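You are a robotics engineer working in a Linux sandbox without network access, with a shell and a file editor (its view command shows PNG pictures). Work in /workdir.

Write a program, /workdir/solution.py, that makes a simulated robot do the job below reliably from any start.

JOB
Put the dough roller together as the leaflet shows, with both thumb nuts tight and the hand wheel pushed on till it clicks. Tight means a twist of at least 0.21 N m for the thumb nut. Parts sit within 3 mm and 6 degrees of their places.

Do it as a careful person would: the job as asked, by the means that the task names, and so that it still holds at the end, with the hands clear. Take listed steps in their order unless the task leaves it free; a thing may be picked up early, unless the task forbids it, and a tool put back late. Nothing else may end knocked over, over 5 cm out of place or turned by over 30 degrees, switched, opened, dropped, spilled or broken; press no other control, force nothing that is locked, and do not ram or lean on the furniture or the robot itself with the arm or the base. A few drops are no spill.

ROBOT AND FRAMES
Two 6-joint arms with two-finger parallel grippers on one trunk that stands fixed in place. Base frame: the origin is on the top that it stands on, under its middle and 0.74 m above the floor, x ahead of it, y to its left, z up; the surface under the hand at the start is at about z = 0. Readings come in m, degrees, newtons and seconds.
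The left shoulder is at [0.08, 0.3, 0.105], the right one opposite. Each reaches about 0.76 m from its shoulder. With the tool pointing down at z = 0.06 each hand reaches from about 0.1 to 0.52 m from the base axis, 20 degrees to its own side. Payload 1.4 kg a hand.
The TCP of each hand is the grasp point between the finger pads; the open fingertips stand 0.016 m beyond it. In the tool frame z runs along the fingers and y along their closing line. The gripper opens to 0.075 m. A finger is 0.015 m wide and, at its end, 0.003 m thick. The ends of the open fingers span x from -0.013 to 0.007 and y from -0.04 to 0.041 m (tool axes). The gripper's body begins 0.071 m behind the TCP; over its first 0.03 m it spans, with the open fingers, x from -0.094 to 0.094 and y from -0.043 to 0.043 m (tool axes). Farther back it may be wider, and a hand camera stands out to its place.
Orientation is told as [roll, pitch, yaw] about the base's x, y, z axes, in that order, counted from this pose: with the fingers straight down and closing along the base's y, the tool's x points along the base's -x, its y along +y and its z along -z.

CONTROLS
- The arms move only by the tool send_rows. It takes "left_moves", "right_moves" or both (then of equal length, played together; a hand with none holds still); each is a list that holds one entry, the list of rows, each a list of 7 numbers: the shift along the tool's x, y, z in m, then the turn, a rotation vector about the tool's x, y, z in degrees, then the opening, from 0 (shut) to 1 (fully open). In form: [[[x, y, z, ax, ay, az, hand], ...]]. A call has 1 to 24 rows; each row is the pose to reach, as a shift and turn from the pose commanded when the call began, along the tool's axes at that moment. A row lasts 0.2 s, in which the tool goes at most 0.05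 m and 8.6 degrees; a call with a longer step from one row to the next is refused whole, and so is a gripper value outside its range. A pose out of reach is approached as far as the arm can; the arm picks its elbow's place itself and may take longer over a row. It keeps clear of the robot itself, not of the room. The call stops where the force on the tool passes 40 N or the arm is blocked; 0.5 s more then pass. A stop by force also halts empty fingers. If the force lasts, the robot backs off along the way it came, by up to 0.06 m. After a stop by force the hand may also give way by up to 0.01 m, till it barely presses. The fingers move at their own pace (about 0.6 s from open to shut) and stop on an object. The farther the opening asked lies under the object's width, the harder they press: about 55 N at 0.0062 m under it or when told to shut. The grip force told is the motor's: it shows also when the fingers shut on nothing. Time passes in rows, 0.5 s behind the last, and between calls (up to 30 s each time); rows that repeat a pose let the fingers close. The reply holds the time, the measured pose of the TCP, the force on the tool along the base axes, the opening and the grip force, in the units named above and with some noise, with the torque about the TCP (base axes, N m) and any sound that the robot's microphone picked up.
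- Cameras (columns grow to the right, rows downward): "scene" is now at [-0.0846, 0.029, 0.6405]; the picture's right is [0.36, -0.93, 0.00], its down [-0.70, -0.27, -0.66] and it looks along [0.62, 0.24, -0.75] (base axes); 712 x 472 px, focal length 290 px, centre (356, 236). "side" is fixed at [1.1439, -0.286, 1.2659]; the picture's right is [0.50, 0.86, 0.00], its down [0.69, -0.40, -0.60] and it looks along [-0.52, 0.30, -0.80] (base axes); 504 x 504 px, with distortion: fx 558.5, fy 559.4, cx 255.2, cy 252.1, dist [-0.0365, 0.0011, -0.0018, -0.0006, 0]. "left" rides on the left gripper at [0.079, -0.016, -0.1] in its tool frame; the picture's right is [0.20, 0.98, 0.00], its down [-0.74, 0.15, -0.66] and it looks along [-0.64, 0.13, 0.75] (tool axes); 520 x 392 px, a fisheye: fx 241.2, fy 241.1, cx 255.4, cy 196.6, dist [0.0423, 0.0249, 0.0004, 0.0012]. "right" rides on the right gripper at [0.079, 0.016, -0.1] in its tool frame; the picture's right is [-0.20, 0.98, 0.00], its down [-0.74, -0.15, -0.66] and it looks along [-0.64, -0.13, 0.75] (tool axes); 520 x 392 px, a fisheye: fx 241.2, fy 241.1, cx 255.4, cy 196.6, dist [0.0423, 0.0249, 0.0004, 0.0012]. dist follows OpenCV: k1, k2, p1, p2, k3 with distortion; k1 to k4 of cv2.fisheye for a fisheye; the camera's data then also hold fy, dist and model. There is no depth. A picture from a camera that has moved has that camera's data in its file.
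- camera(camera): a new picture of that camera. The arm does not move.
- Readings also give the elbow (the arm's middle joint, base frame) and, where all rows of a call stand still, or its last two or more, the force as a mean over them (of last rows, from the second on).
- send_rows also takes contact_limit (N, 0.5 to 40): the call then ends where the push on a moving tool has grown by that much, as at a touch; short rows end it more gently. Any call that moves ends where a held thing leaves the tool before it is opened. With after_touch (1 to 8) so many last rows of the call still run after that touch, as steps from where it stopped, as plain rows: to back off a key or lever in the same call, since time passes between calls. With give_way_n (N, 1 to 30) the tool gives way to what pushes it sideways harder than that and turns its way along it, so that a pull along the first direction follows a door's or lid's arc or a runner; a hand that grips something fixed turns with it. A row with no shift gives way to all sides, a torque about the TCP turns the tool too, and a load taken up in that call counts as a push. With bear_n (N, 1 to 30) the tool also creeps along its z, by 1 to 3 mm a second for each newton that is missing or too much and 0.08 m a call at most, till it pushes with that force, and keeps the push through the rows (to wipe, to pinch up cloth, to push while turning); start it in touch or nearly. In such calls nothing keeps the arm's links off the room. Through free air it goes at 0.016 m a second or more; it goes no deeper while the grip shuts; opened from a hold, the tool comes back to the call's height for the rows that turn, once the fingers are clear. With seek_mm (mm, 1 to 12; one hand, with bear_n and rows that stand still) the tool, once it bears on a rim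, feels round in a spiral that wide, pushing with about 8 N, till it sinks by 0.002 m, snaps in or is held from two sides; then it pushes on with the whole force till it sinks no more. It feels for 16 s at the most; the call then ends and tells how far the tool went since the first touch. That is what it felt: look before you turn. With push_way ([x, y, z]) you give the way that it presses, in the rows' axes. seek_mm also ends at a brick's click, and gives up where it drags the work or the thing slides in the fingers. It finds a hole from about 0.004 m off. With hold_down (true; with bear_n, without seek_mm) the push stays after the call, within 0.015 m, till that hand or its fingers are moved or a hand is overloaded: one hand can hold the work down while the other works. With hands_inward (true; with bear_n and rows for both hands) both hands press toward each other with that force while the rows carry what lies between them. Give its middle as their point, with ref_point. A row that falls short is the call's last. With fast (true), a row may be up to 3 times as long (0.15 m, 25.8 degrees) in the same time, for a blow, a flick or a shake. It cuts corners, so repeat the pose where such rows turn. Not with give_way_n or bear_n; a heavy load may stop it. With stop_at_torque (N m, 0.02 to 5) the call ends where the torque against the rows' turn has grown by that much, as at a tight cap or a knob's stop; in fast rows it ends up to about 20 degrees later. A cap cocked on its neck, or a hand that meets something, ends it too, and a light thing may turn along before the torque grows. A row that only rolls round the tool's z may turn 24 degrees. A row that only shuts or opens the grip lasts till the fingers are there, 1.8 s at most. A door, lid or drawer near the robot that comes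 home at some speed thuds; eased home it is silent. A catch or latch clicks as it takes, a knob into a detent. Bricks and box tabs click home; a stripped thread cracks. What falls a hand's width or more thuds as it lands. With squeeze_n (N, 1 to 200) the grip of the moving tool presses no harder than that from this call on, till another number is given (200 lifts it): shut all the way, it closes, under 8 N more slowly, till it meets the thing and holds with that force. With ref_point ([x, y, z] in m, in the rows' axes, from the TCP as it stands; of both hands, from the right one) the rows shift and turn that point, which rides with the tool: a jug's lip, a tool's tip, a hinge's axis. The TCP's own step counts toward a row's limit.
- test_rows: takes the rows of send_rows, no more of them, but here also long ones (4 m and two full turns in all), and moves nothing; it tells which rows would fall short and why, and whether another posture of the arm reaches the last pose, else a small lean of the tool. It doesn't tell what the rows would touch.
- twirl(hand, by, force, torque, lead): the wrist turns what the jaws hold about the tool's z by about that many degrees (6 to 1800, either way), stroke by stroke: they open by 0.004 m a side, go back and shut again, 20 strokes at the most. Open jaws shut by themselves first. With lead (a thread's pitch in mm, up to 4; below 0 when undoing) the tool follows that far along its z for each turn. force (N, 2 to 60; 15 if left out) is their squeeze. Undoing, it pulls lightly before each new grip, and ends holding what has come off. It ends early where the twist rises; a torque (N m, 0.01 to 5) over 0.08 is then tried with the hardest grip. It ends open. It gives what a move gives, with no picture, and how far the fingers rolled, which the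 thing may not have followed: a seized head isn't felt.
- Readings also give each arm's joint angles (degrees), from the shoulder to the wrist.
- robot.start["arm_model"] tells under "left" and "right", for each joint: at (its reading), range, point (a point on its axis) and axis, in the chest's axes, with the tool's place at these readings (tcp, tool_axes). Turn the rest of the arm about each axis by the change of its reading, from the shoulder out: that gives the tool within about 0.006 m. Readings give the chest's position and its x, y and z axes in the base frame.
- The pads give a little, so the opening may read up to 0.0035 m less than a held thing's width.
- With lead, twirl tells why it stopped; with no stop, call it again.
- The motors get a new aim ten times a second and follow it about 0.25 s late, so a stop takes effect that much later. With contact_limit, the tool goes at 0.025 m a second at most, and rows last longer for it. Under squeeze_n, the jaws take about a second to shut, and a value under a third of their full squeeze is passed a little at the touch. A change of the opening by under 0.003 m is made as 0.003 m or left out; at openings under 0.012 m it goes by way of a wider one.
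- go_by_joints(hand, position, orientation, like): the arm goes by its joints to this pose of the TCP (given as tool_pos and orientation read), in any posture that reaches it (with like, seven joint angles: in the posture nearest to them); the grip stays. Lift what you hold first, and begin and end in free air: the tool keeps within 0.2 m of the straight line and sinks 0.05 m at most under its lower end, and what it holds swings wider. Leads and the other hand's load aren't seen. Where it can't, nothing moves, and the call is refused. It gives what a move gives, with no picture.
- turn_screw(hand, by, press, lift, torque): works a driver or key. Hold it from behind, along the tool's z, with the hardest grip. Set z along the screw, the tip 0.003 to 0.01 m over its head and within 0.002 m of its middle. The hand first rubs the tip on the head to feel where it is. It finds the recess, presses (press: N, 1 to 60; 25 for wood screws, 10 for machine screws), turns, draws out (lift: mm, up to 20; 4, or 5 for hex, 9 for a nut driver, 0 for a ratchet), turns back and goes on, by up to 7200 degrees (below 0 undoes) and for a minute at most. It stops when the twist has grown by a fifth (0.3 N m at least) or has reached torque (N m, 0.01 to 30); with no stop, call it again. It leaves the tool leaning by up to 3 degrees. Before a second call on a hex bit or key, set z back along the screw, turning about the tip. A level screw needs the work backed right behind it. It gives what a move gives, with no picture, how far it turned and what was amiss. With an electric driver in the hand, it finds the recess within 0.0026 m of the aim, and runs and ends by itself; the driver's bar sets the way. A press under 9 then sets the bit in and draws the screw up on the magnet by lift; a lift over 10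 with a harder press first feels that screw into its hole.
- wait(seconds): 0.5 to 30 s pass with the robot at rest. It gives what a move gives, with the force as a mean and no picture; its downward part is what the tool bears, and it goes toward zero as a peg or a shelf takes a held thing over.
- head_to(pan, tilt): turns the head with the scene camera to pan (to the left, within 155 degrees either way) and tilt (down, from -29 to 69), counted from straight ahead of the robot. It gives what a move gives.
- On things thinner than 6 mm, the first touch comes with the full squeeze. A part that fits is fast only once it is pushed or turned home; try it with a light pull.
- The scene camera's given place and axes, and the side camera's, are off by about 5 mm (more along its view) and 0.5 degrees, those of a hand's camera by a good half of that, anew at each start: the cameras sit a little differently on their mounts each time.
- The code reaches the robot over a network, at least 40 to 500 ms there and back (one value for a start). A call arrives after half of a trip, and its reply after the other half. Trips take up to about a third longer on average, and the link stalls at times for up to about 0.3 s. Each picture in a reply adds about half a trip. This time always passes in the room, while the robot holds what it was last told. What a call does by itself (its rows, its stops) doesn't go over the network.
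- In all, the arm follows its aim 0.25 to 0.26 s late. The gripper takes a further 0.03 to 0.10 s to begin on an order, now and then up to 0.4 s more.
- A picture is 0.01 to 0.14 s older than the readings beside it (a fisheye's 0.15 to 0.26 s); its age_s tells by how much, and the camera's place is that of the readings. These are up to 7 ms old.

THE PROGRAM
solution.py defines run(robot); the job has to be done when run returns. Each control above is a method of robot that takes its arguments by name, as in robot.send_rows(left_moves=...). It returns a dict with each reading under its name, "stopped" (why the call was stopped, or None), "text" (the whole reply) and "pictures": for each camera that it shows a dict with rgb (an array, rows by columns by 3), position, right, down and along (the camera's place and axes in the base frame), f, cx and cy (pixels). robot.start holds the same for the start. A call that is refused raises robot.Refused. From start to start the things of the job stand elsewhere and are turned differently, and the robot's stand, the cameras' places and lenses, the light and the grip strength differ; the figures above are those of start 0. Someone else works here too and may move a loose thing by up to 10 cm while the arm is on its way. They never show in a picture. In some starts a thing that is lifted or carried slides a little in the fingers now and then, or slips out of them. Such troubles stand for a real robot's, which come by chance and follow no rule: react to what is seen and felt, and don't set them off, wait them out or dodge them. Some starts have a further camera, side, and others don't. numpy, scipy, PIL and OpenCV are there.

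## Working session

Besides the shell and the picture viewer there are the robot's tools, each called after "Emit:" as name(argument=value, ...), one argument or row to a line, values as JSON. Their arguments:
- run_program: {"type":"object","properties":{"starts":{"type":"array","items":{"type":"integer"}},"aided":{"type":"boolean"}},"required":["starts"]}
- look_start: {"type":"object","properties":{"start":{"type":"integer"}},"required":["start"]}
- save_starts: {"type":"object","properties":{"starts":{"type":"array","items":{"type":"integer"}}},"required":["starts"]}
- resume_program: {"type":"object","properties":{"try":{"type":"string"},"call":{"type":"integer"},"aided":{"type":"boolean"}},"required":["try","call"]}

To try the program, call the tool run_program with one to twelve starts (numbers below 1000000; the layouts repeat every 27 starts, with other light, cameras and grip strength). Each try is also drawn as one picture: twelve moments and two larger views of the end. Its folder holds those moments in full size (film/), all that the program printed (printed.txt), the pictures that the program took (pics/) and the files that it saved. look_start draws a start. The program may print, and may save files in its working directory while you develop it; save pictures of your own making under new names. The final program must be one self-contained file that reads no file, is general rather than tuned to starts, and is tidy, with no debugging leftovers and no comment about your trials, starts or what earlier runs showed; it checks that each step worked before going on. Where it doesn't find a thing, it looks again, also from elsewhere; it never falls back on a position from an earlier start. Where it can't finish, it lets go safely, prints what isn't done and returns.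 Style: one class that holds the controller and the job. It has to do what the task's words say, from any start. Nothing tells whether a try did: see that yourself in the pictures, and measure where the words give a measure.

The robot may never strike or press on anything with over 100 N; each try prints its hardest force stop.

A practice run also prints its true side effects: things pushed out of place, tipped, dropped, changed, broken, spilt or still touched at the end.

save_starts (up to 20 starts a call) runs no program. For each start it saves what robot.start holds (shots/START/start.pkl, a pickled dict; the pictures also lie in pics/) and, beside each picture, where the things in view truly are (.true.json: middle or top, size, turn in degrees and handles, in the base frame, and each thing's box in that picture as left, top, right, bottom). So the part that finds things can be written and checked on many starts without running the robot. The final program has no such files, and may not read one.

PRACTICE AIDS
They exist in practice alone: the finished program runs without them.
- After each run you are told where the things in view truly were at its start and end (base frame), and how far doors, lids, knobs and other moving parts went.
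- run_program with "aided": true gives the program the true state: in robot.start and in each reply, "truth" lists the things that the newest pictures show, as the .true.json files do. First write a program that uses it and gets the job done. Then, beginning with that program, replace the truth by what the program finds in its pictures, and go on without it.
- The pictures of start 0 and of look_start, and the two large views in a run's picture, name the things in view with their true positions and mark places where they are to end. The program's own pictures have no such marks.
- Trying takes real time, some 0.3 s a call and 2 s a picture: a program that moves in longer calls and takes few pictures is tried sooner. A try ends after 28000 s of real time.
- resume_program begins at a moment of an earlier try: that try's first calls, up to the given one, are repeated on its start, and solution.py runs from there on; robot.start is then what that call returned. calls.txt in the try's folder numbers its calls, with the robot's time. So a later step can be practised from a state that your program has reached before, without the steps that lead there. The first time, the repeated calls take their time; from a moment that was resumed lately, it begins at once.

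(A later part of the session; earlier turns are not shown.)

View /workdir/runs/004_start0/film.png

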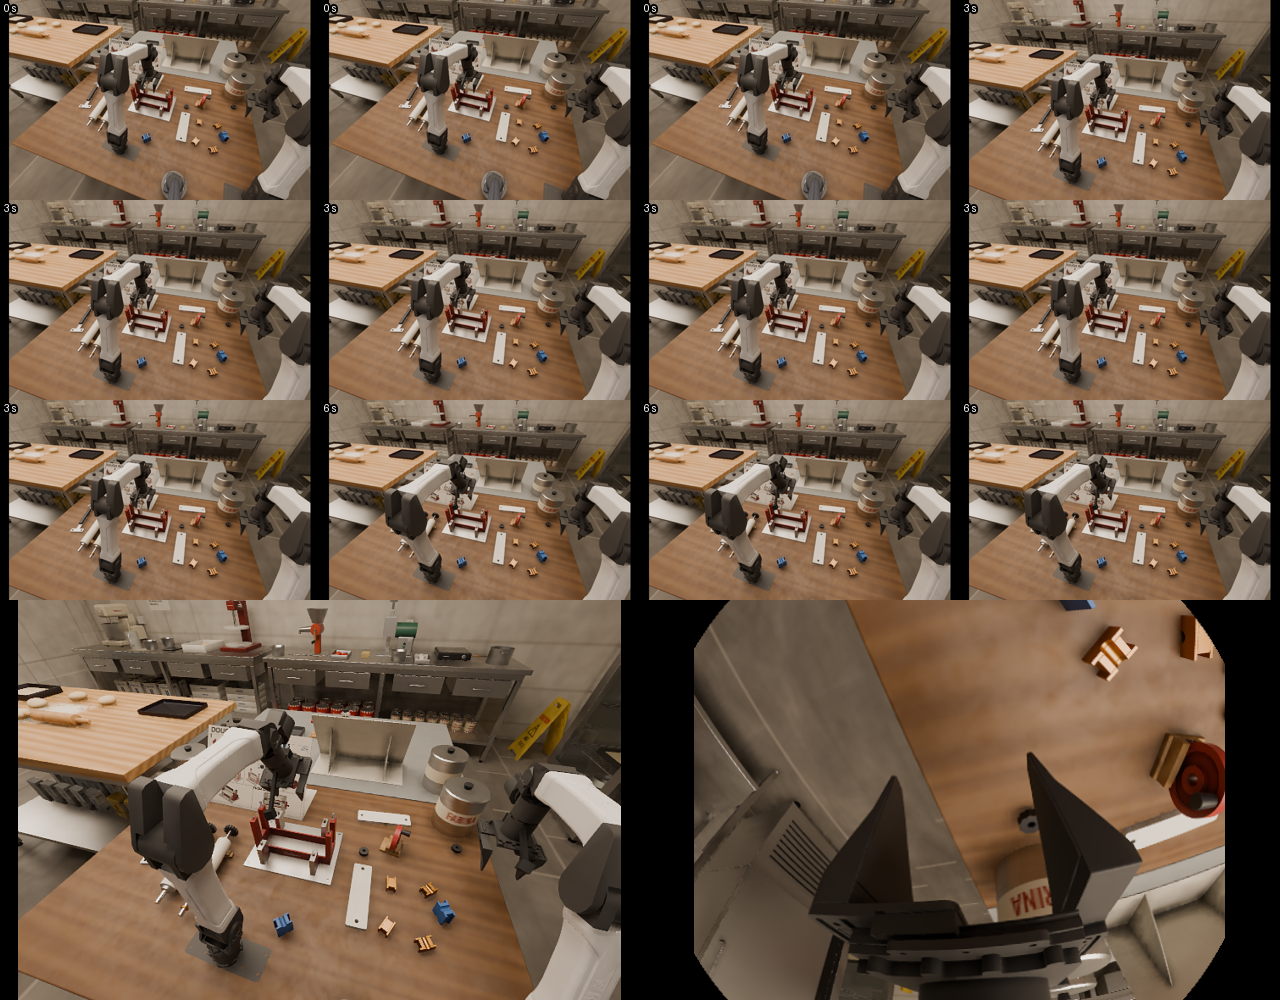

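```bash
cd /workdir; python3 -c "
from PIL import Image
W=Image.new('RGB',(1040*2,784))
for k,n in enumerate(['006_left','008_left']):
    W.paste(Image.open(f'runs/004_start0/pics/{n}.png').rotate(180).resize((1040,784),Image.LANCZOS),(k*1040,0))
W.save('tmp/a.png')
"
```

```text
(no output)
```

View /workdir/tmp/a.png

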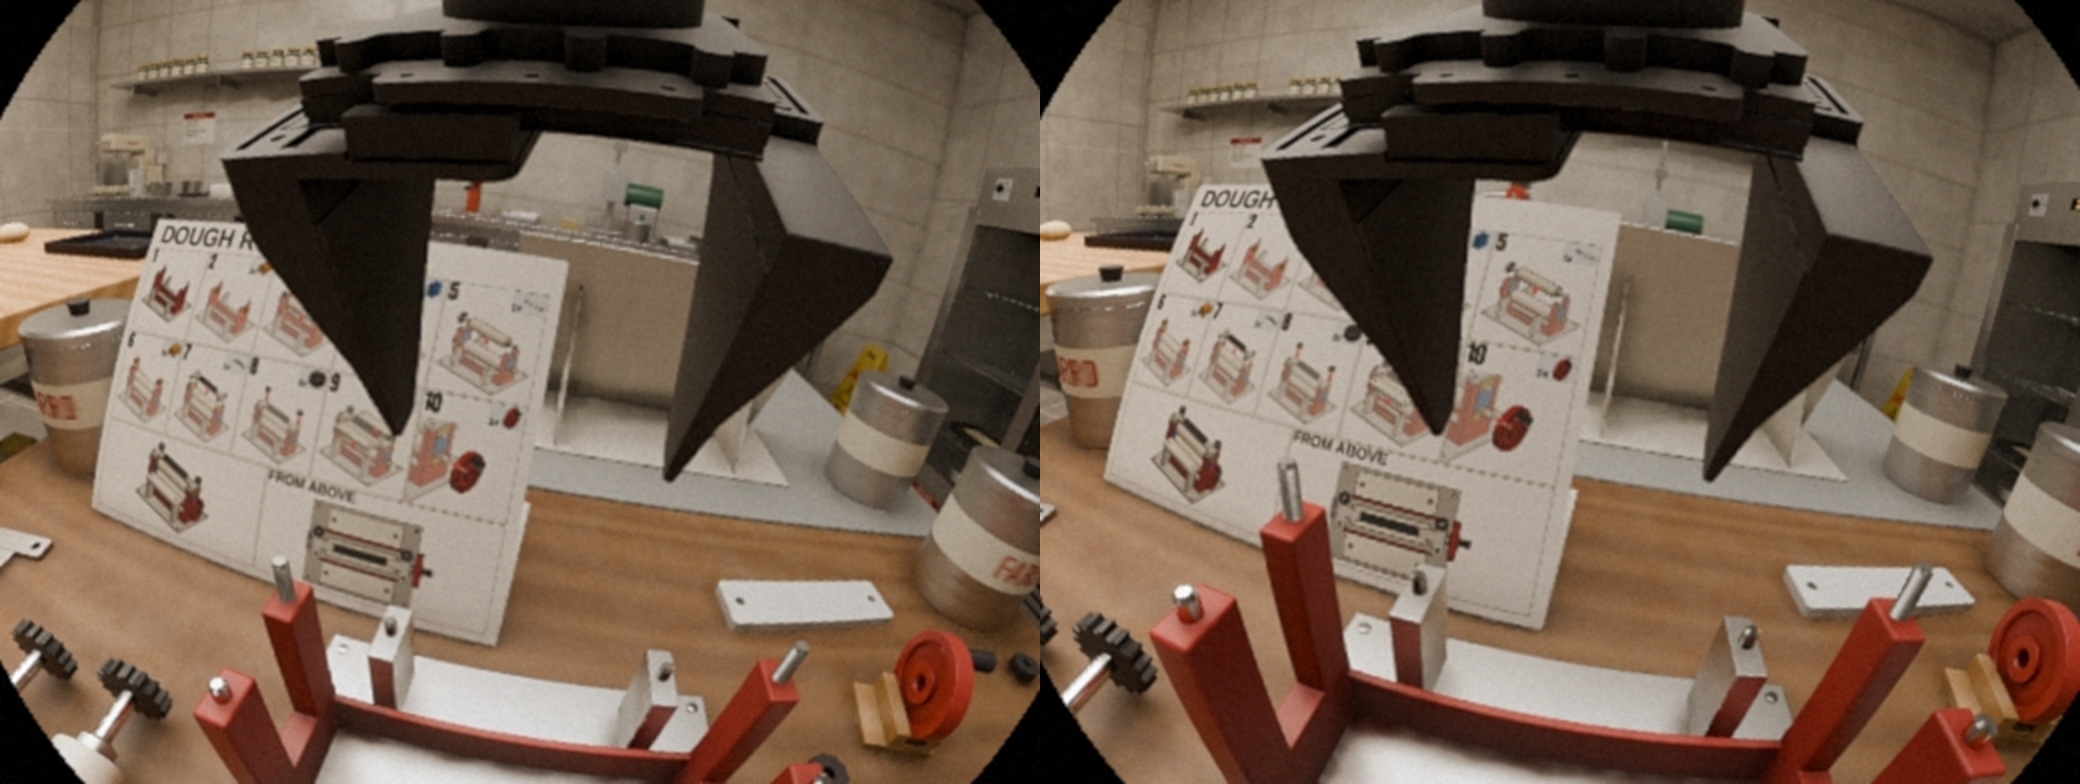

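```bash
mkdir -p /workdir/dev; cd /workdir; cat > dev/base.py <<'EOF'
import numpy as np, cv2, json, pickle
from scipy.spatial.transform import Rotation as Rot
R0=np.diag([-1.,1,-1])
def rmat(o): return Rot.from_euler('xyz',o,degrees=True).as_matrix()@R0
def rpy(R): return Rot.from_matrix(R@R0).as_euler('xyz',degrees=True)
def T_(R=None,p=None):
    T=np.eye(4)
    if R is not None: T[:3,:3]=R
    if p is not None: T[:3,3]=p
    return T
def inv(T): return T_(T[:3,:3].T,-T[:3,:3].T@T[:3,3])
def rv(v): return cv2.Rodrigues(np.asarray(v,float))[0]
def logR(R): return Rot.from_matrix(R).as_rotvec()
def ap(T,P): return np.asarray(P)@T[:3,:3].T+T[:3,3]
class Cam:
    def __init__(s,d):
        R=np.array([d['right'],d['down'],d['along']],float).T
        u,_,vt=np.linalg.svd(R); s.T=T_(u@vt,d['position'])
        s.f=np.array([d['f'],d.get('fy',d['f'])]); s.c=np.array([d['cx'],d['cy']]); s.model=d.get('model'); s.k=np.array(d.get('dist',[0]*5),float)
        s.rgb=d.get('rgb')
    def pix(s,P):
        P=np.asarray(P,float)
        if s.model=='fisheye':
            r=np.hypot(P[...,0],P[...,1])+1e-12; th=np.arctan2(r,P[...,2]); t2=th*th;k=s.k
            td=th*(1+t2*(k[0]+t2*(k[1]+t2*(k[2]+t2*k[3]))))
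            return P[...,:2]*(td/r)[...,None]*s.f+s.c
        x=P[...,:2]/P[...,2:3]
        if s.model=='radial':
            k=s.k;r2=(x**2).sum(-1);a=x[...,0];b=x[...,1];g=1+k[0]*r2+k[1]*r2**2
            x=np.stack([a*g+2*k[2]*a*b+k[3]*(r2+2*a*a),b*g+k[2]*(r2+2*b*b)+2*k[3]*a*b],-1)
        return x*s.f+s.c
    def proj(s,P): return s.pix(ap(inv(s.T),P))
    def rayc(s,uv):
        x=(np.asarray(uv,float)-s.c)/s.f
        if s.model=='fisheye':
            td=np.linalg.norm(x,axis=-1)+1e-12; th=td.copy();k=s.k
            for _ in range(8):
                t2=th*th
                th=th-(th*(1+t2*(k[0]+t2*(k[1]+t2*(k[2]+t2*k[3]))))-td)/(1+t2*(3*k[0]+t2*(5*k[1]+t2*(7*k[2]+t2*9*k[3]))))
            return np.concatenate([x*(np.sin(th)/td)[...,None],np.cos(th)[...,None]],-1)
        d=np.concatenate([x,np.ones(x.shape[:-1]+(1,))],-1)
        if s.model=='radial':
            for _ in range(8): d[...,:2]-=(s.pix(d)-np.asarray(uv))/s.f
        return d/np.linalg.norm(d,axis=-1,keepdims=True)
    def ray(s,uv): return s.rayc(uv)@s.T[:3,:3].T
    def onz(s,uv,z=0):
        d=s.ray(uv); return s.T[:3,3]+d*((z-s.T[2,3])/d[...,2])[...,None]
def load(path):
    d=json.load(open(path+'.json')); d['rgb']=cv2.imread(path+'.png')[...,::-1].copy(); return Cam(d)
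class Kin:
    def __init__(s,m,chest):
        ix=[0,1,3,4,5,6]
        s.q0=np.radians(np.array(m['at'])[ix]); s.rng=np.radians(np.array(m['range'])[ix])
        s.pt=np.array(m['point'])[ix]+chest; s.ax=np.array(m['axis'])[ix]; s.ax/=np.linalg.norm(s.ax,axis=1)[:,None]
        u,_,vt=np.linalg.svd(np.array(m['tool_axes']).T)
        s.M=T_(u@vt,np.array(m['tcp'])+chest)
    def fk(s,q,full=False):
        T=np.eye(4);ax=[];pt=[]
        for i in range(6):
            ax.append(T[:3,:3]@s.ax[i]);pt.append(ap(T,s.pt[i]))
            R=rv(s.ax[i]*(q[i]-s.q0[i]));T=T@T_(R,s.pt[i]-R@s.pt[i])
        T=T@s.M
        if not full: return T
        ax=np.array(ax);pt=np.array(pt)
        return T,np.vstack([np.cross(ax,T[:3,3]-pt).T,ax.T]),pt
    def ik(s,G,q=None,n=60):
        q=s.q0.copy() if q is None else q.copy()
        W=np.array([1,1,1,.15,.15,.15])
        for _ in range(n):
            T,J,_p=s.fk(q,True)
            e=np.r_[G[:3,3]-T[:3,3],logR(G[:3,:3]@T[:3,:3].T)]*W
            if np.linalg.norm(e)<1e-5: break
            J=J*W[:,None]
            dq=J.T@np.linalg.solve(J@J.T+1e-5*np.eye(6),e)
            q=np.clip(q+dq/max(1,np.abs(dq).max()/.3),s.rng[:,0],s.rng[:,1])
        return q,np.linalg.norm(e)
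EOF
cat > tmp/t1.py <<'EOF'
import sys; sys.path.insert(0,'dev')
from base import *
c=load('runs/004_start0/pics/006_left')
uv=np.array([(95,508),(497,643),(567,262),(163,220)])/2
uv=np.array([519,391])-uv
print(c.onz(uv[:2],0.0))
c0=load('runs/004_start0/pics/004_scene')
d=pickle.load(open('shots/0/start.pkl','rb'))
K=Kin(d['arm_model']['left'],np.array(d['chest position']))
print(K.fk(np.radians([3.1, 13.4,58.9, 85.8, 89.7, 2.4])))
print(K.fk(np.radians([0,0,90,0,90,0]),True))
# reach with tool down
for x in np.arange(0.1,0.65,0.05):
    zs=[z for z in np.arange(-0.0,0.4,0.01) if K.ik(T_(R0,[x,0.3,z]))[1]<1e-3]
    print(round(x,2), (round(min(zs),2),round(max(zs),2)) if zs else None)
EOF
python3 tmp/t1.py
```

```text
[[0.48933059 0.71503989 0.        ]
 [0.49317874 0.29285799 0.        ]]
[[-0.92801421  0.01705135  0.37215436  0.40460868]
 [ 0.00818363  0.99964401 -0.02539471  0.27869937]
 [-0.37245489 -0.02052108 -0.92782339  0.25431608]
 [ 0.          0.          0.          1.        ]]
(array([[-6.92751299e-07, -5.97232137e-05,  9.99999998e-01,
         5.65322799e-01],
       [-5.46394623e-05,  9.99999997e-01,  5.97231758e-05,
         3.00089247e-01],
       [-9.99999999e-01, -5.46394208e-05, -6.96014541e-07,
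         3.85112845e-01],
       [ 0.00000000e+00,  0.00000000e+00,  0.00000000e+00,
         1.00000000e+00]]), array([[ 8.92471933e-05,  2.80012844e-01,  1.60239539e-02,
        -4.39842445e-02, -7.70412363e-05,  3.39406645e-06],
       [-5.05222799e-01,  2.55450076e-05,  1.46183303e-06,
        -4.01259401e-06,  1.66221419e-01, -4.40137657e-02],
       [ 0.00000000e+00, -4.85220628e-01, -4.85264033e-01,
        -2.40218739e-01,  1.51226719e-10, -8.49992916e-05],
       [ 0.00000000e+00, -9.12279848e-05, -9.12279848e-05,
        -9.12279848e-05,  2.44398163e-06, -9.99999996e-01],
       [ 0.00000000e+00,  9.99999996e-01,  9.99999996e-01,
         9.99999996e-01,  2.22959516e-10, -7.71862902e-05],
       [-1.00000000e+00,  0.00000000e+00,  2.16089052e-20,
        -1.18540267e-18,  1.00000000e+00,  3.75632665e-05]]), array([[0.0601    , 0.3       , 0.0642    ],
       [0.08010218, 0.29994785, 0.1051    ],
       [0.08005877, 0.30000836, 0.36908889],
       [0.32510406, 0.3000294 , 0.42909709],
       [0.39910158, 0.30001221, 0.46856438],
       [0.43431835, 0.29999414, 0.42913153]]))
0.1 (np.float64(-0.0), np.float64(0.1))
0.15 (np.float64(-0.0), np.float64(0.14))
0.2 (np.float64(-0.0), np.float64(0.16))
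0.25 (np.float64(-0.0), np.float64(0.17))
0.3 (np.float64(-0.0), np.float64(0.18))
0.35 (np.float64(-0.0), np.float64(0.17))
0.4 (np.float64(-0.0), np.float64(0.15))
0.45 (np.float64(-0.0), np.float64(0.12))
0.5 (np.float64(-0.0), np.float64(0.06))
0.55 None
0.6 None
```

View /workdir/tmp/sheet1.png

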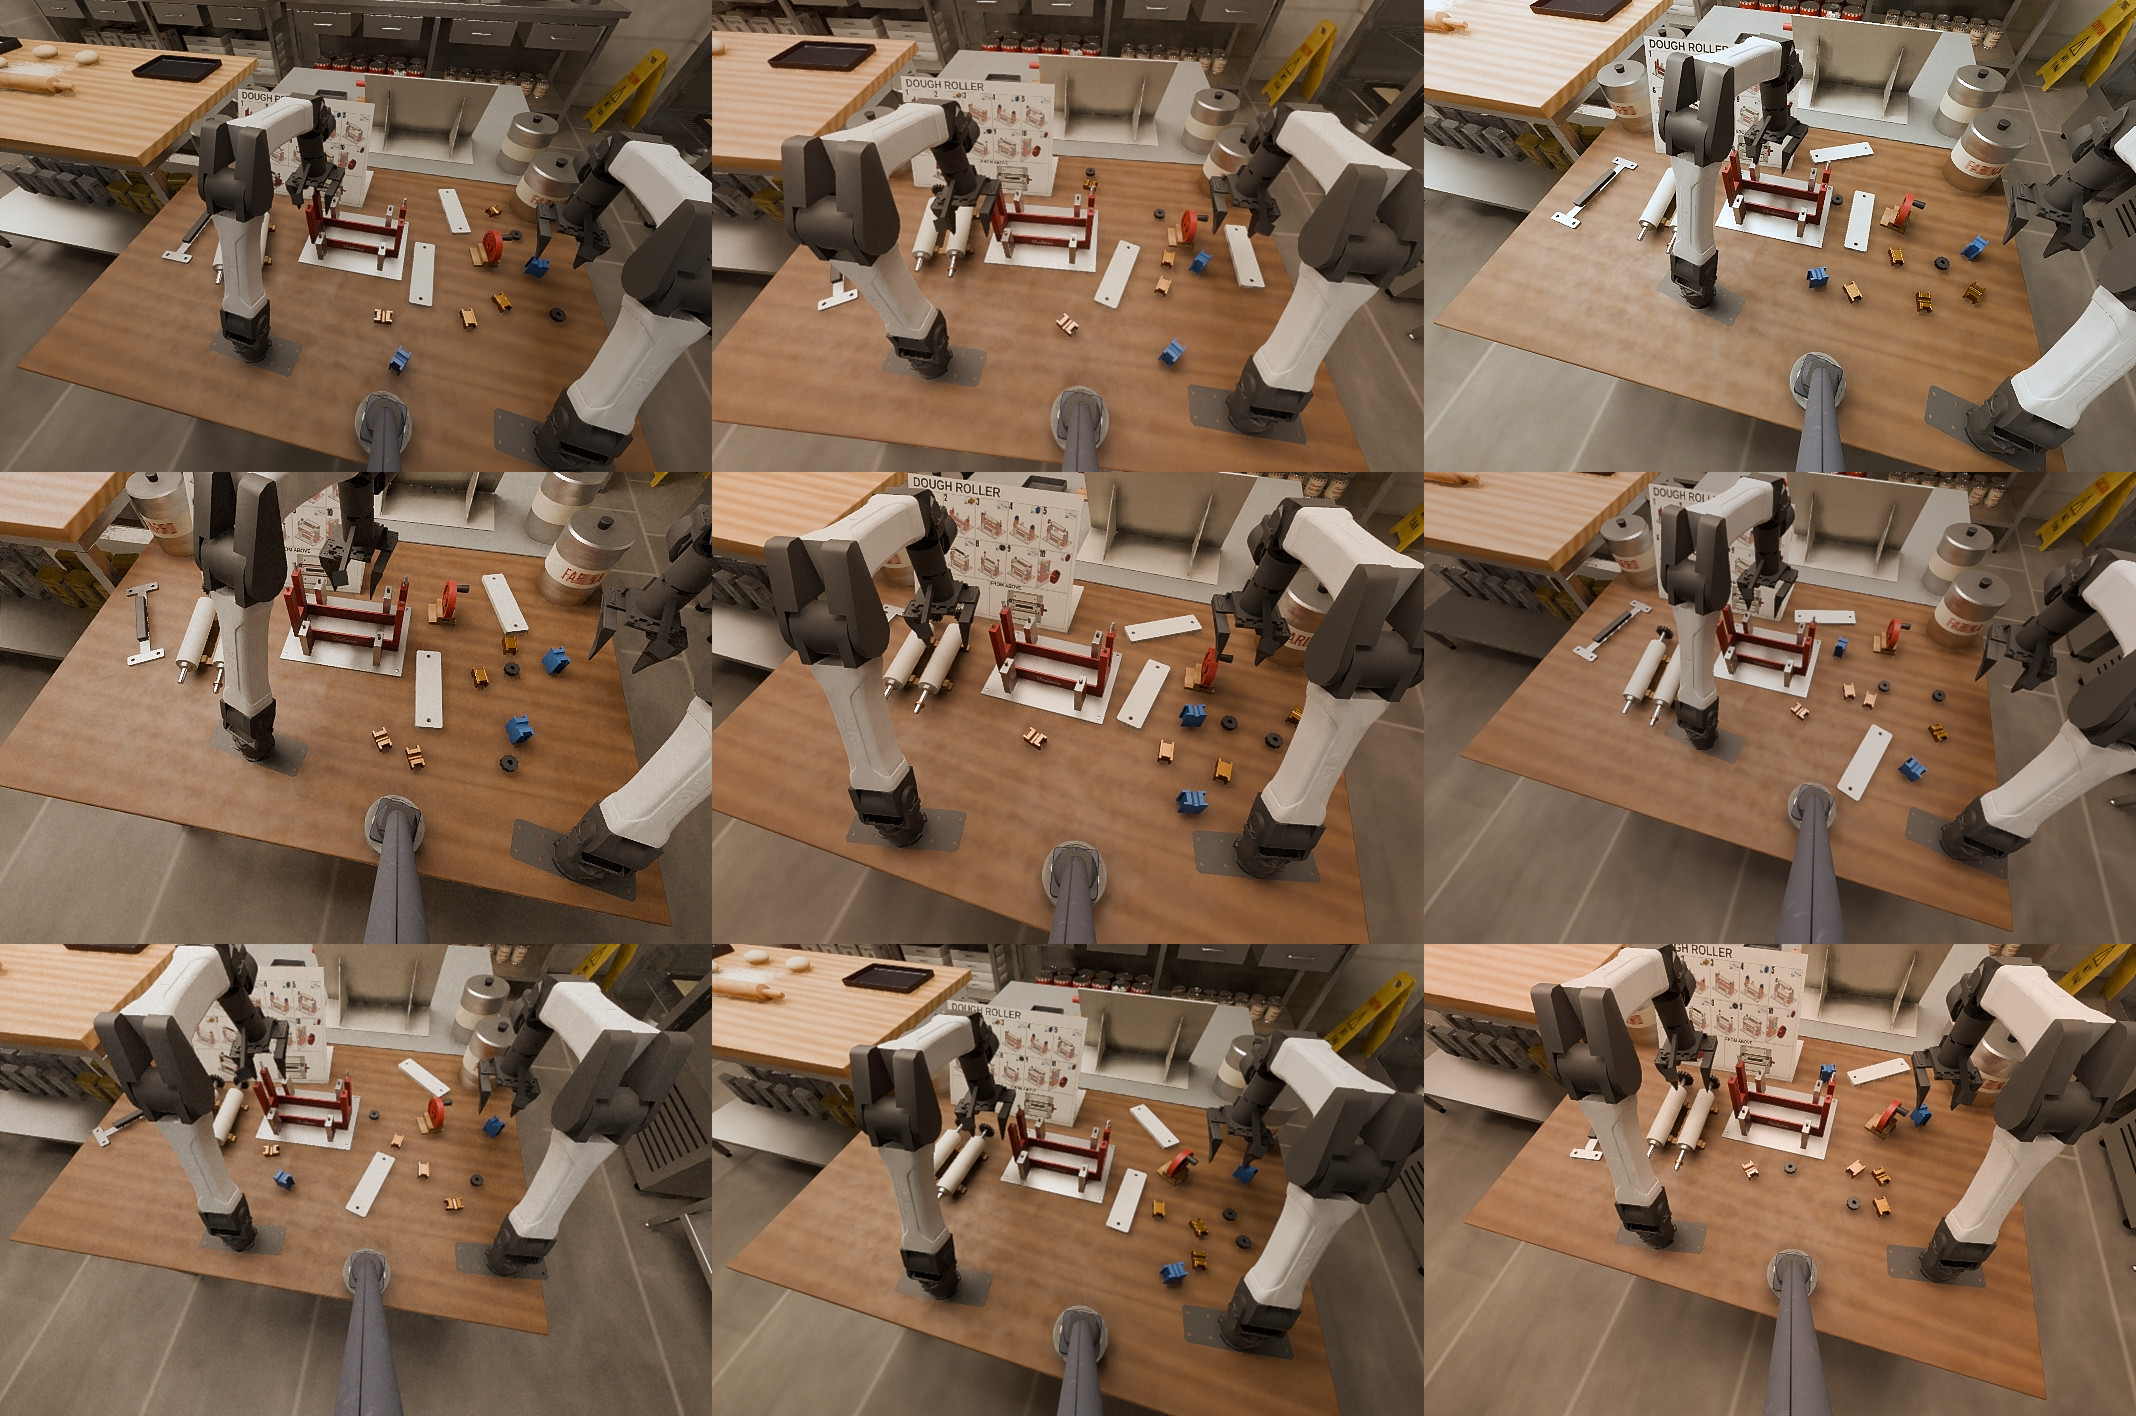

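```bash
cd /workdir; cat > tmp/t1.py <<'EOF'
import sys; sys.path.insert(0,'dev')
from base import *
c=load('runs/004_start0/pics/006_left'); c2=load('runs/004_start0/pics/008_left')
s=load('shots/0/pics/000_scene'); sd=load('shots/0/pics/000_side')
def tri(cs,uvs):
    A=0;b=0
    for c,u in zip(cs,uvs):
        d=c.ray(u);M=np.eye(3)-np.outer(d,d);A=A+M;b=b+M@c.T[:3,3]
    return np.linalg.solve(A,b)
f=lambda u:np.array([519,391])-np.array(u)/2
print(tri([c,s],[f((163,220)),(237,92)]))
print(tri([c,sd],[f((567,262)),(325,290)]), tri([s,sd],[(237,92),(500,207)]))
print(s.onz(np.array([[342,217],[279,259],[378,282],[395,229],[165,251],[186,293],[530,252],[325,327],[447,213],[482,354]])))
EOF
python3 tmp/t1.py
cat > solution.py <<'EOF'
import numpy as np, json, os, sys
def run(robot):
    print(os.getcwd(), os.cpu_count())
    def go(h,p,o):
        try:
            r=robot.go_by_joints(hand=h,position=list(p),orientation=list(o))
            print(h,p,o,'->',r[h+'_tool_pos'],r[h+'_orientation'],r[h+'_joint angles'],r['stopped'],r['clock'])
            robot.wait(seconds=0.5)
            robot.camera(camera=h)
            return r
        except robot.Refused as e:
            print('refused',p,o,e)
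    go('left',[0.40,0.28,0.25],[0,-30,0])
    for z,x in ((0.27,0.535),(0.19,0.505),(0.125,0.48)):
        for y in (0.36,0.43,0.50,0.57,0.64)[::1 if z!=0.19 else -1]:
            if z<0.15 and y<0.4: continue
            go('left',[x,y,z],[0,-45,0])
    go('left',[0.40,0.6,0.25],[0,-30,30])
    go('left',[0.05,0.6,0.2],[0,-20,90])
    robot.camera(camera='scene')
    robot.head_to(pan=40,tilt=35)
    robot.camera(camera='scene')
EOF
```

```text
[0.68328964 0.73693473 0.24683296]
[0.62665858 0.24317514 0.22557586] [0.65734943 0.70071844 0.25194958]
[[ 0.50324931  0.30187723  0.        ]
 [ 0.28955408  0.40022727  0.        ]
 [ 0.31678975  0.12226618  0.        ]
 [ 0.51326288  0.13275634  0.        ]
 [ 0.19869933  0.7152427   0.        ]
 [ 0.11289959  0.56264683  0.        ]
 [ 0.56421762 -0.24610972  0.        ]
 [ 0.15710263  0.19857598  0.        ]
 [ 0.6393691  -0.00221524  0.        ]
 [ 0.22366556 -0.1453317   0.        ]]
```

```bash
cd /workdir; cat > solution.py <<'EOF'
import numpy as np, json, os, sys
def run(robot):
    def go(h,p,o):
        try:
            r=robot.go_by_joints(hand=h,position=list(p),orientation=list(o))
            print(h,p,o,'->',r[h+'_tool_pos'],r[h+'_orientation'],r[h+'_joint angles'],r['stopped'],r['clock'])
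            robot.wait(seconds=0.5)
            robot.camera(camera=h)
            return r
        except robot.Refused as e:
            print('refused',p,o,e)
    go('left',[0.40,0.28,0.25],[0,-30,0])
    for z,x in ((0.25,0.595),(0.18,0.555)):
        for y in (0.30,0.39,0.48,0.57,0.66)[::1 if z!=0.18 else -1]:
            if z<0.2 and y<0.33: go('left',[x+0.01,y,z+0.02],[0,-50,0]); continue
            go('left',[x,y,z],[0,-45,0])
    go('left',[0.55,0.5,0.2],[0,-45,0])
    go('left',[0.52,0.52,0.13],[0,-45,0])
    go('left',[0.52,0.64,0.13],[0,-45,0])
    go('left',[0.40,0.6,0.25],[0,-30,30])
    go('left',[0.05,0.6,0.2],[0,-20,90])
    robot.camera(camera='scene')
    robot.head_to(pan=40,tilt=35)
    robot.camera(camera='scene')
EOF
```

```text
(no output)
```

Emit:
run_program(
  starts=[0],
)

```text
start 0: the program ran to its end; ended at 36 s after 43 calls; force stops 0; side effects: none; picture: runs/005_start0/film.png
truly, at the start (base frame, m): 
truly, at the end (base frame, m): 
left [0.4, 0.28, 0.25] [0, -30, 0] -> [0.392, 0.2793, 0.2554] [-0.8, -29.9, -0.5] [3.6, 1.6, 0.0, 74.7, 73.8, 90.7, 2.6] None 1.1
left [0.595, 0.3, 0.25] [0, -45, 0] -> [0.5858, 0.2978, 0.2455] [0.0, -42.9, 0.6] [0.4, 38.7, 0.0, 31.3, 67.2, 90.7, 0.7] None 4.1
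left [0.595, 0.39, 0.25] [0, -45, 0] -> [0.5933, 0.4013, 0.257] [1.3, -46.6, 2.3] [-11.9, 44.1, 0.0, 20.5, 69.0, 84.4, -6.6] None 6.7
refused [0.595, 0.48, 0.25] [0, -45, 0] it found no way there; nothing moved
refused [0.595, 0.57, 0.25] [0, -45, 0] it found no way there; nothing moved
refused [0.595, 0.66, 0.25] [0, -45, 0] it found no way there; nothing moved
refused [0.555, 0.66, 0.18] [0, -45, 0] it found no way there; nothing moved
left [0.555, 0.57, 0.18] [0, -45, 0] -> [0.536, 0.5858, 0.18] [0.1, -42.3, 5.1] [-35.0, 45.2, 0.0, 35.4, 61.1, 70.5, -23.0] None 10.4
left [0.555, 0.48, 0.18] [0, -45, 0] -> [0.5541, 0.4728, 0.1698] [-1.8, -43.2, -1.0] [-23.5, 30.6, 0.0, 62.7, 46.8, 71.8, -18.6] None 13.1
left [0.555, 0.39, 0.18] [0, -45, 0] -> [0.5552, 0.3796, 0.1711] [-1.3, -43.2, -2.5] [-11.9, 22.9, 0.0, 74.2, 40.9, 78.9, -10.6] None 15.7
left [0.5650000000000001, 0.3, 0.19999999999999998] [0, -50, 0] -> [0.5646, 0.2902, 0.1912] [-0.8, -47.9, -2.7] [0.4, 18.9, 0.0, 78.1, 35.2, 87.5, -1.6] None 18.3
left [0.55, 0.5, 0.2] [0, -45, 0] -> [0.5474, 0.5179, 0.2056] [2.5, -46.3, 2.6] [-27.4, 30.8, 0.0, 56.0, 48.8, 74.8, -17.5] None 21.1
left [0.52, 0.52, 0.13] [0, -45, 0] -> [0.5109, 0.5173, 0.1031] [-2.9, -39.6, 3.3] [-30.4, 28.1, 0.0, 79.8, 36.8, 70.4, -21.9] None 23.8
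left [0.52, 0.64, 0.13] [0, -45, 0] -> [0.5186, 0.6481, 0.1369] [2.5, -45.5, 0.5] [-42.5, 46.3, 0.0, 44.7, 50.4, 63.6, -31.6] None 26.7
left [0.4, 0.6, 0.25] [0, -30, 30] -> [0.4163, 0.6082, 0.2615] [0.3, -36.0, 26.1] [-42.9, 37.9, 0.0, 23.6, 83.6, 80.5, -13.7] None 29.4
left [0.05, 0.6, 0.2] [0, -20, 90] -> [0.0526, 0.5929, 0.1998] [-0.5, -18.2, 88.8] [-91.8, -0.4, 0.0, 87.4, 74.8, 88.5, -2.9] None 32.5
```

```bash
cd /workdir; ls runs/005_start0/pics/*left.png; cat > dev/mont.py <<'EOF'
import sys,cv2,numpy as np
# usage: mont.py out cols scale rot files...
out,cols,sc,rot=sys.argv[1],int(sys.argv[2]),float(sys.argv[3]),int(sys.argv[4]); ims=[]
for f in sys.argv[5:]:
    im=cv2.imread(f)
    if rot and ('left' in f or 'right' in f): im=im[::-1,::-1]
    im=cv2.resize(im,None,fx=sc,fy=sc,interpolation=cv2.INTER_CUBIC if sc>=1 else cv2.INTER_AREA)
    cv2.putText(im,f.split('/')[-1][:-4],(2,14),0,0.5,(0,255,255),1); ims.append(im)
h=max(i.shape[0] for i in ims);w=max(i.shape[1] for i in ims);rows=-(-len(ims)//cols)
W=np.zeros((rows*h,cols*w,3),np.uint8)
for k,im in enumerate(ims): W[k//cols*h:k//cols*h+im.shape[0],k%cols*w:k%cols*w+im.shape[1]]=im
cv2.imwrite(out,W)
EOF
python3 dev/mont.py tmp/a.png 4 1 1 $(ls runs/005_start0/pics/*left.png | tail -n +3 | head -12)
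```

```text
runs/005_start0/pics/000_left.png
runs/005_start0/pics/003_left.png
runs/005_start0/pics/007_left.png
runs/005_start0/pics/010_left.png
runs/005_start0/pics/018_left.png
runs/005_start0/pics/021_left.png
runs/005_start0/pics/025_left.png
runs/005_start0/pics/028_left.png
runs/005_start0/pics/032_left.png
runs/005_start0/pics/035_left.png
runs/005_start0/pics/039_left.png
runs/005_start0/pics/042_left.png
runs/005_start0/pics/046_left.png
```

View /workdir/tmp/a.png

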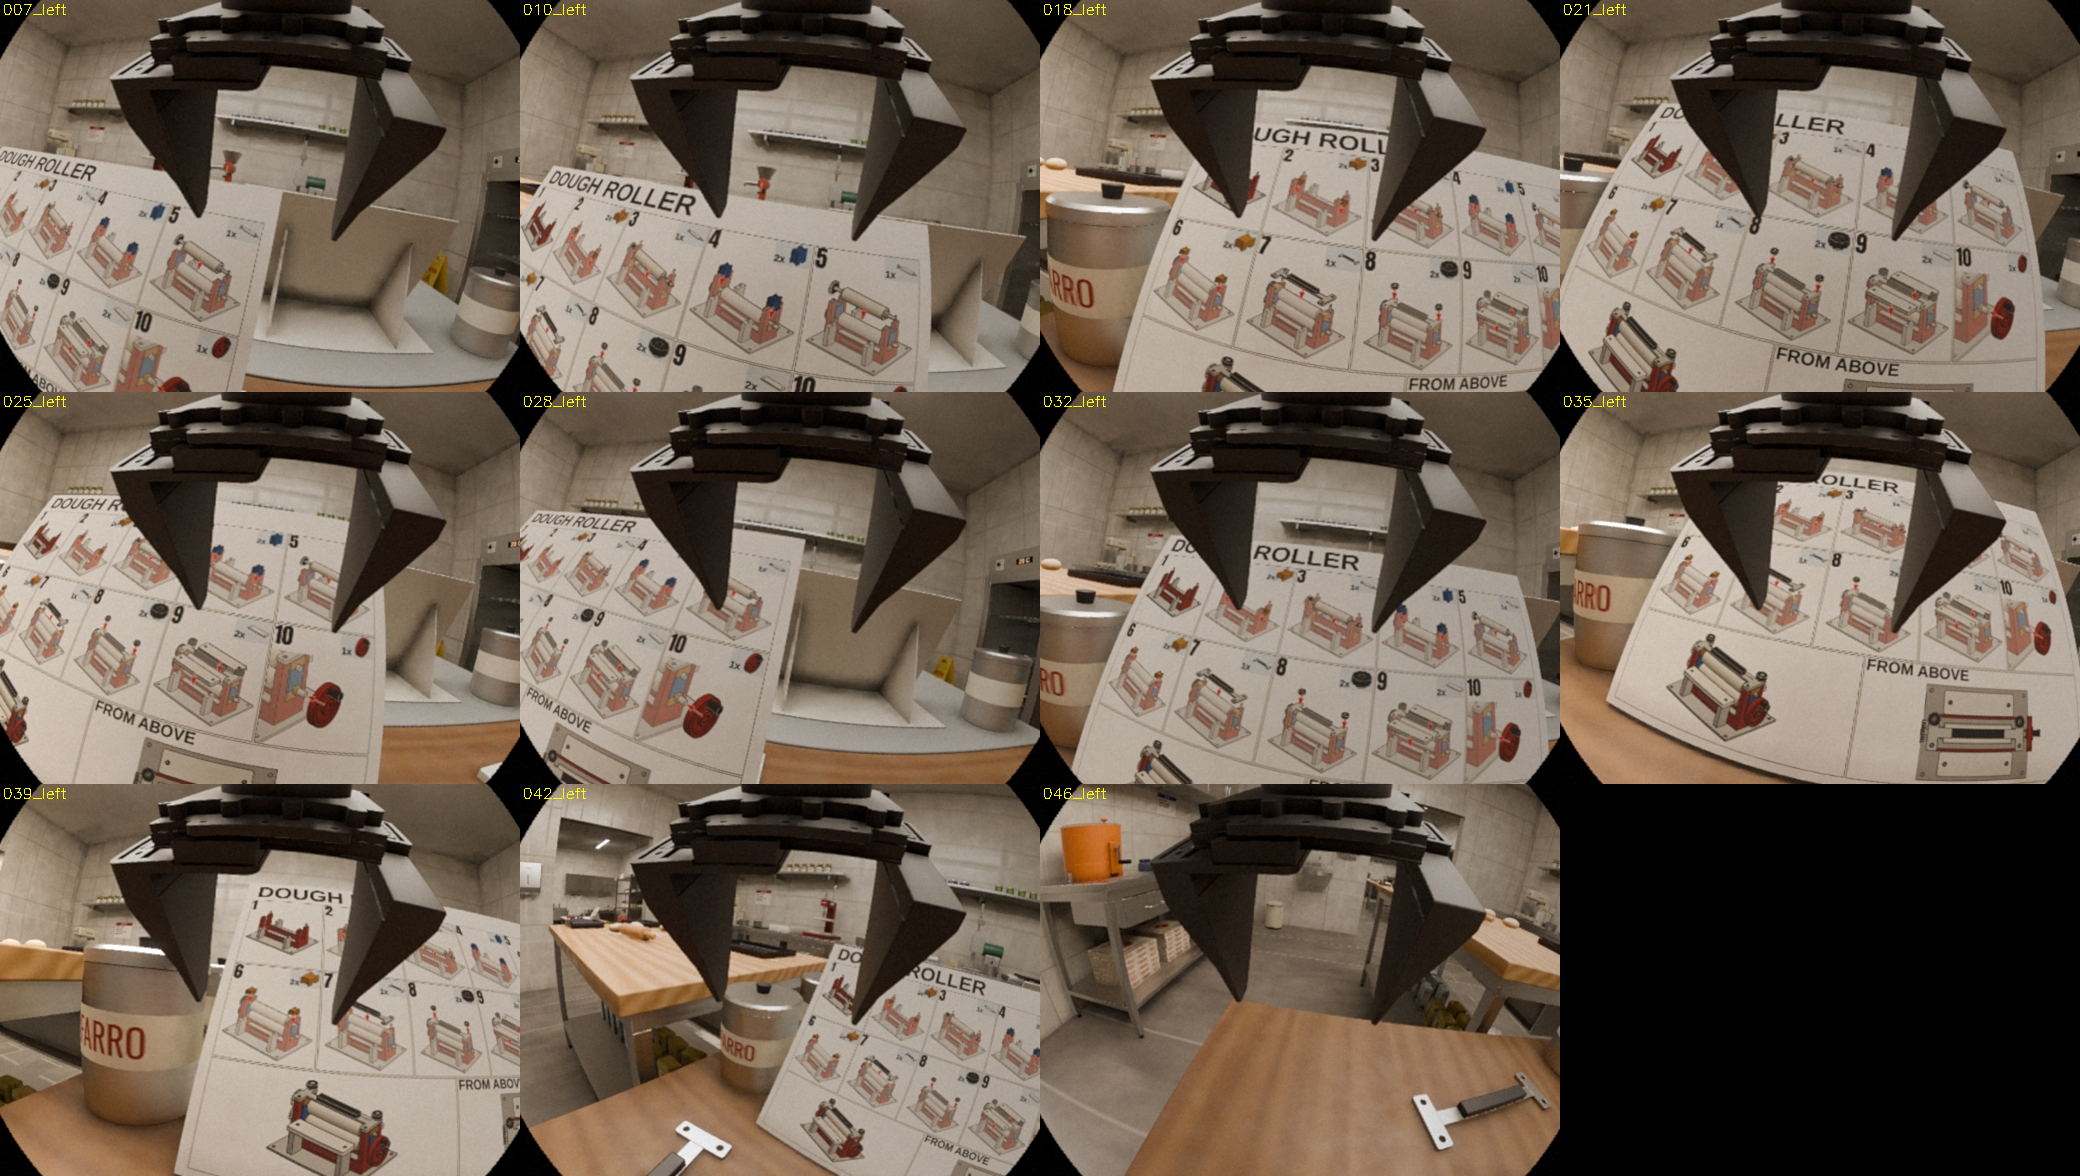

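```bash
cd /workdir; cat > tmp/t2.py <<'EOF'
import cv2,numpy as np
L=[('018',(235,135,120,110)),('021',(205,130,120,110)),('010',(170,240,120,115)),('010',(290,250,130,120)),('018',(105,220,120,120)),('018',(210,235,120,125)),('021',(175,220,120,125)),('025',(150,215,125,125)),('025',(250,230,130,130)),('039',(245,285,150,107)),('035',(350,270,150,122)),('035',(95,235,130,120))]
W=np.zeros((3*520,4*520,3),np.uint8)
for k,(n,(x,y,w,h)) in enumerate(L):
    im=cv2.imread(f'runs/005_start0/pics/{n}_left.png')[::-1,::-1][y:y+h,x:x+w]
    s=515/max(w,h); im=cv2.resize(im,None,fx=s,fy=s,interpolation=cv2.INTER_LANCZOS4)
    im=cv2.addWeighted(im,2.0,cv2.GaussianBlur(im,(0,0),4),-0.8,0)
    W[k//4*520:k//4*520+im.shape[0],k%4*520:k%4*520+im.shape[1]]=im
cv2.imwrite('tmp/a.png',W)
EOF
python3 tmp/t2.py
```

```text
(no output)
```

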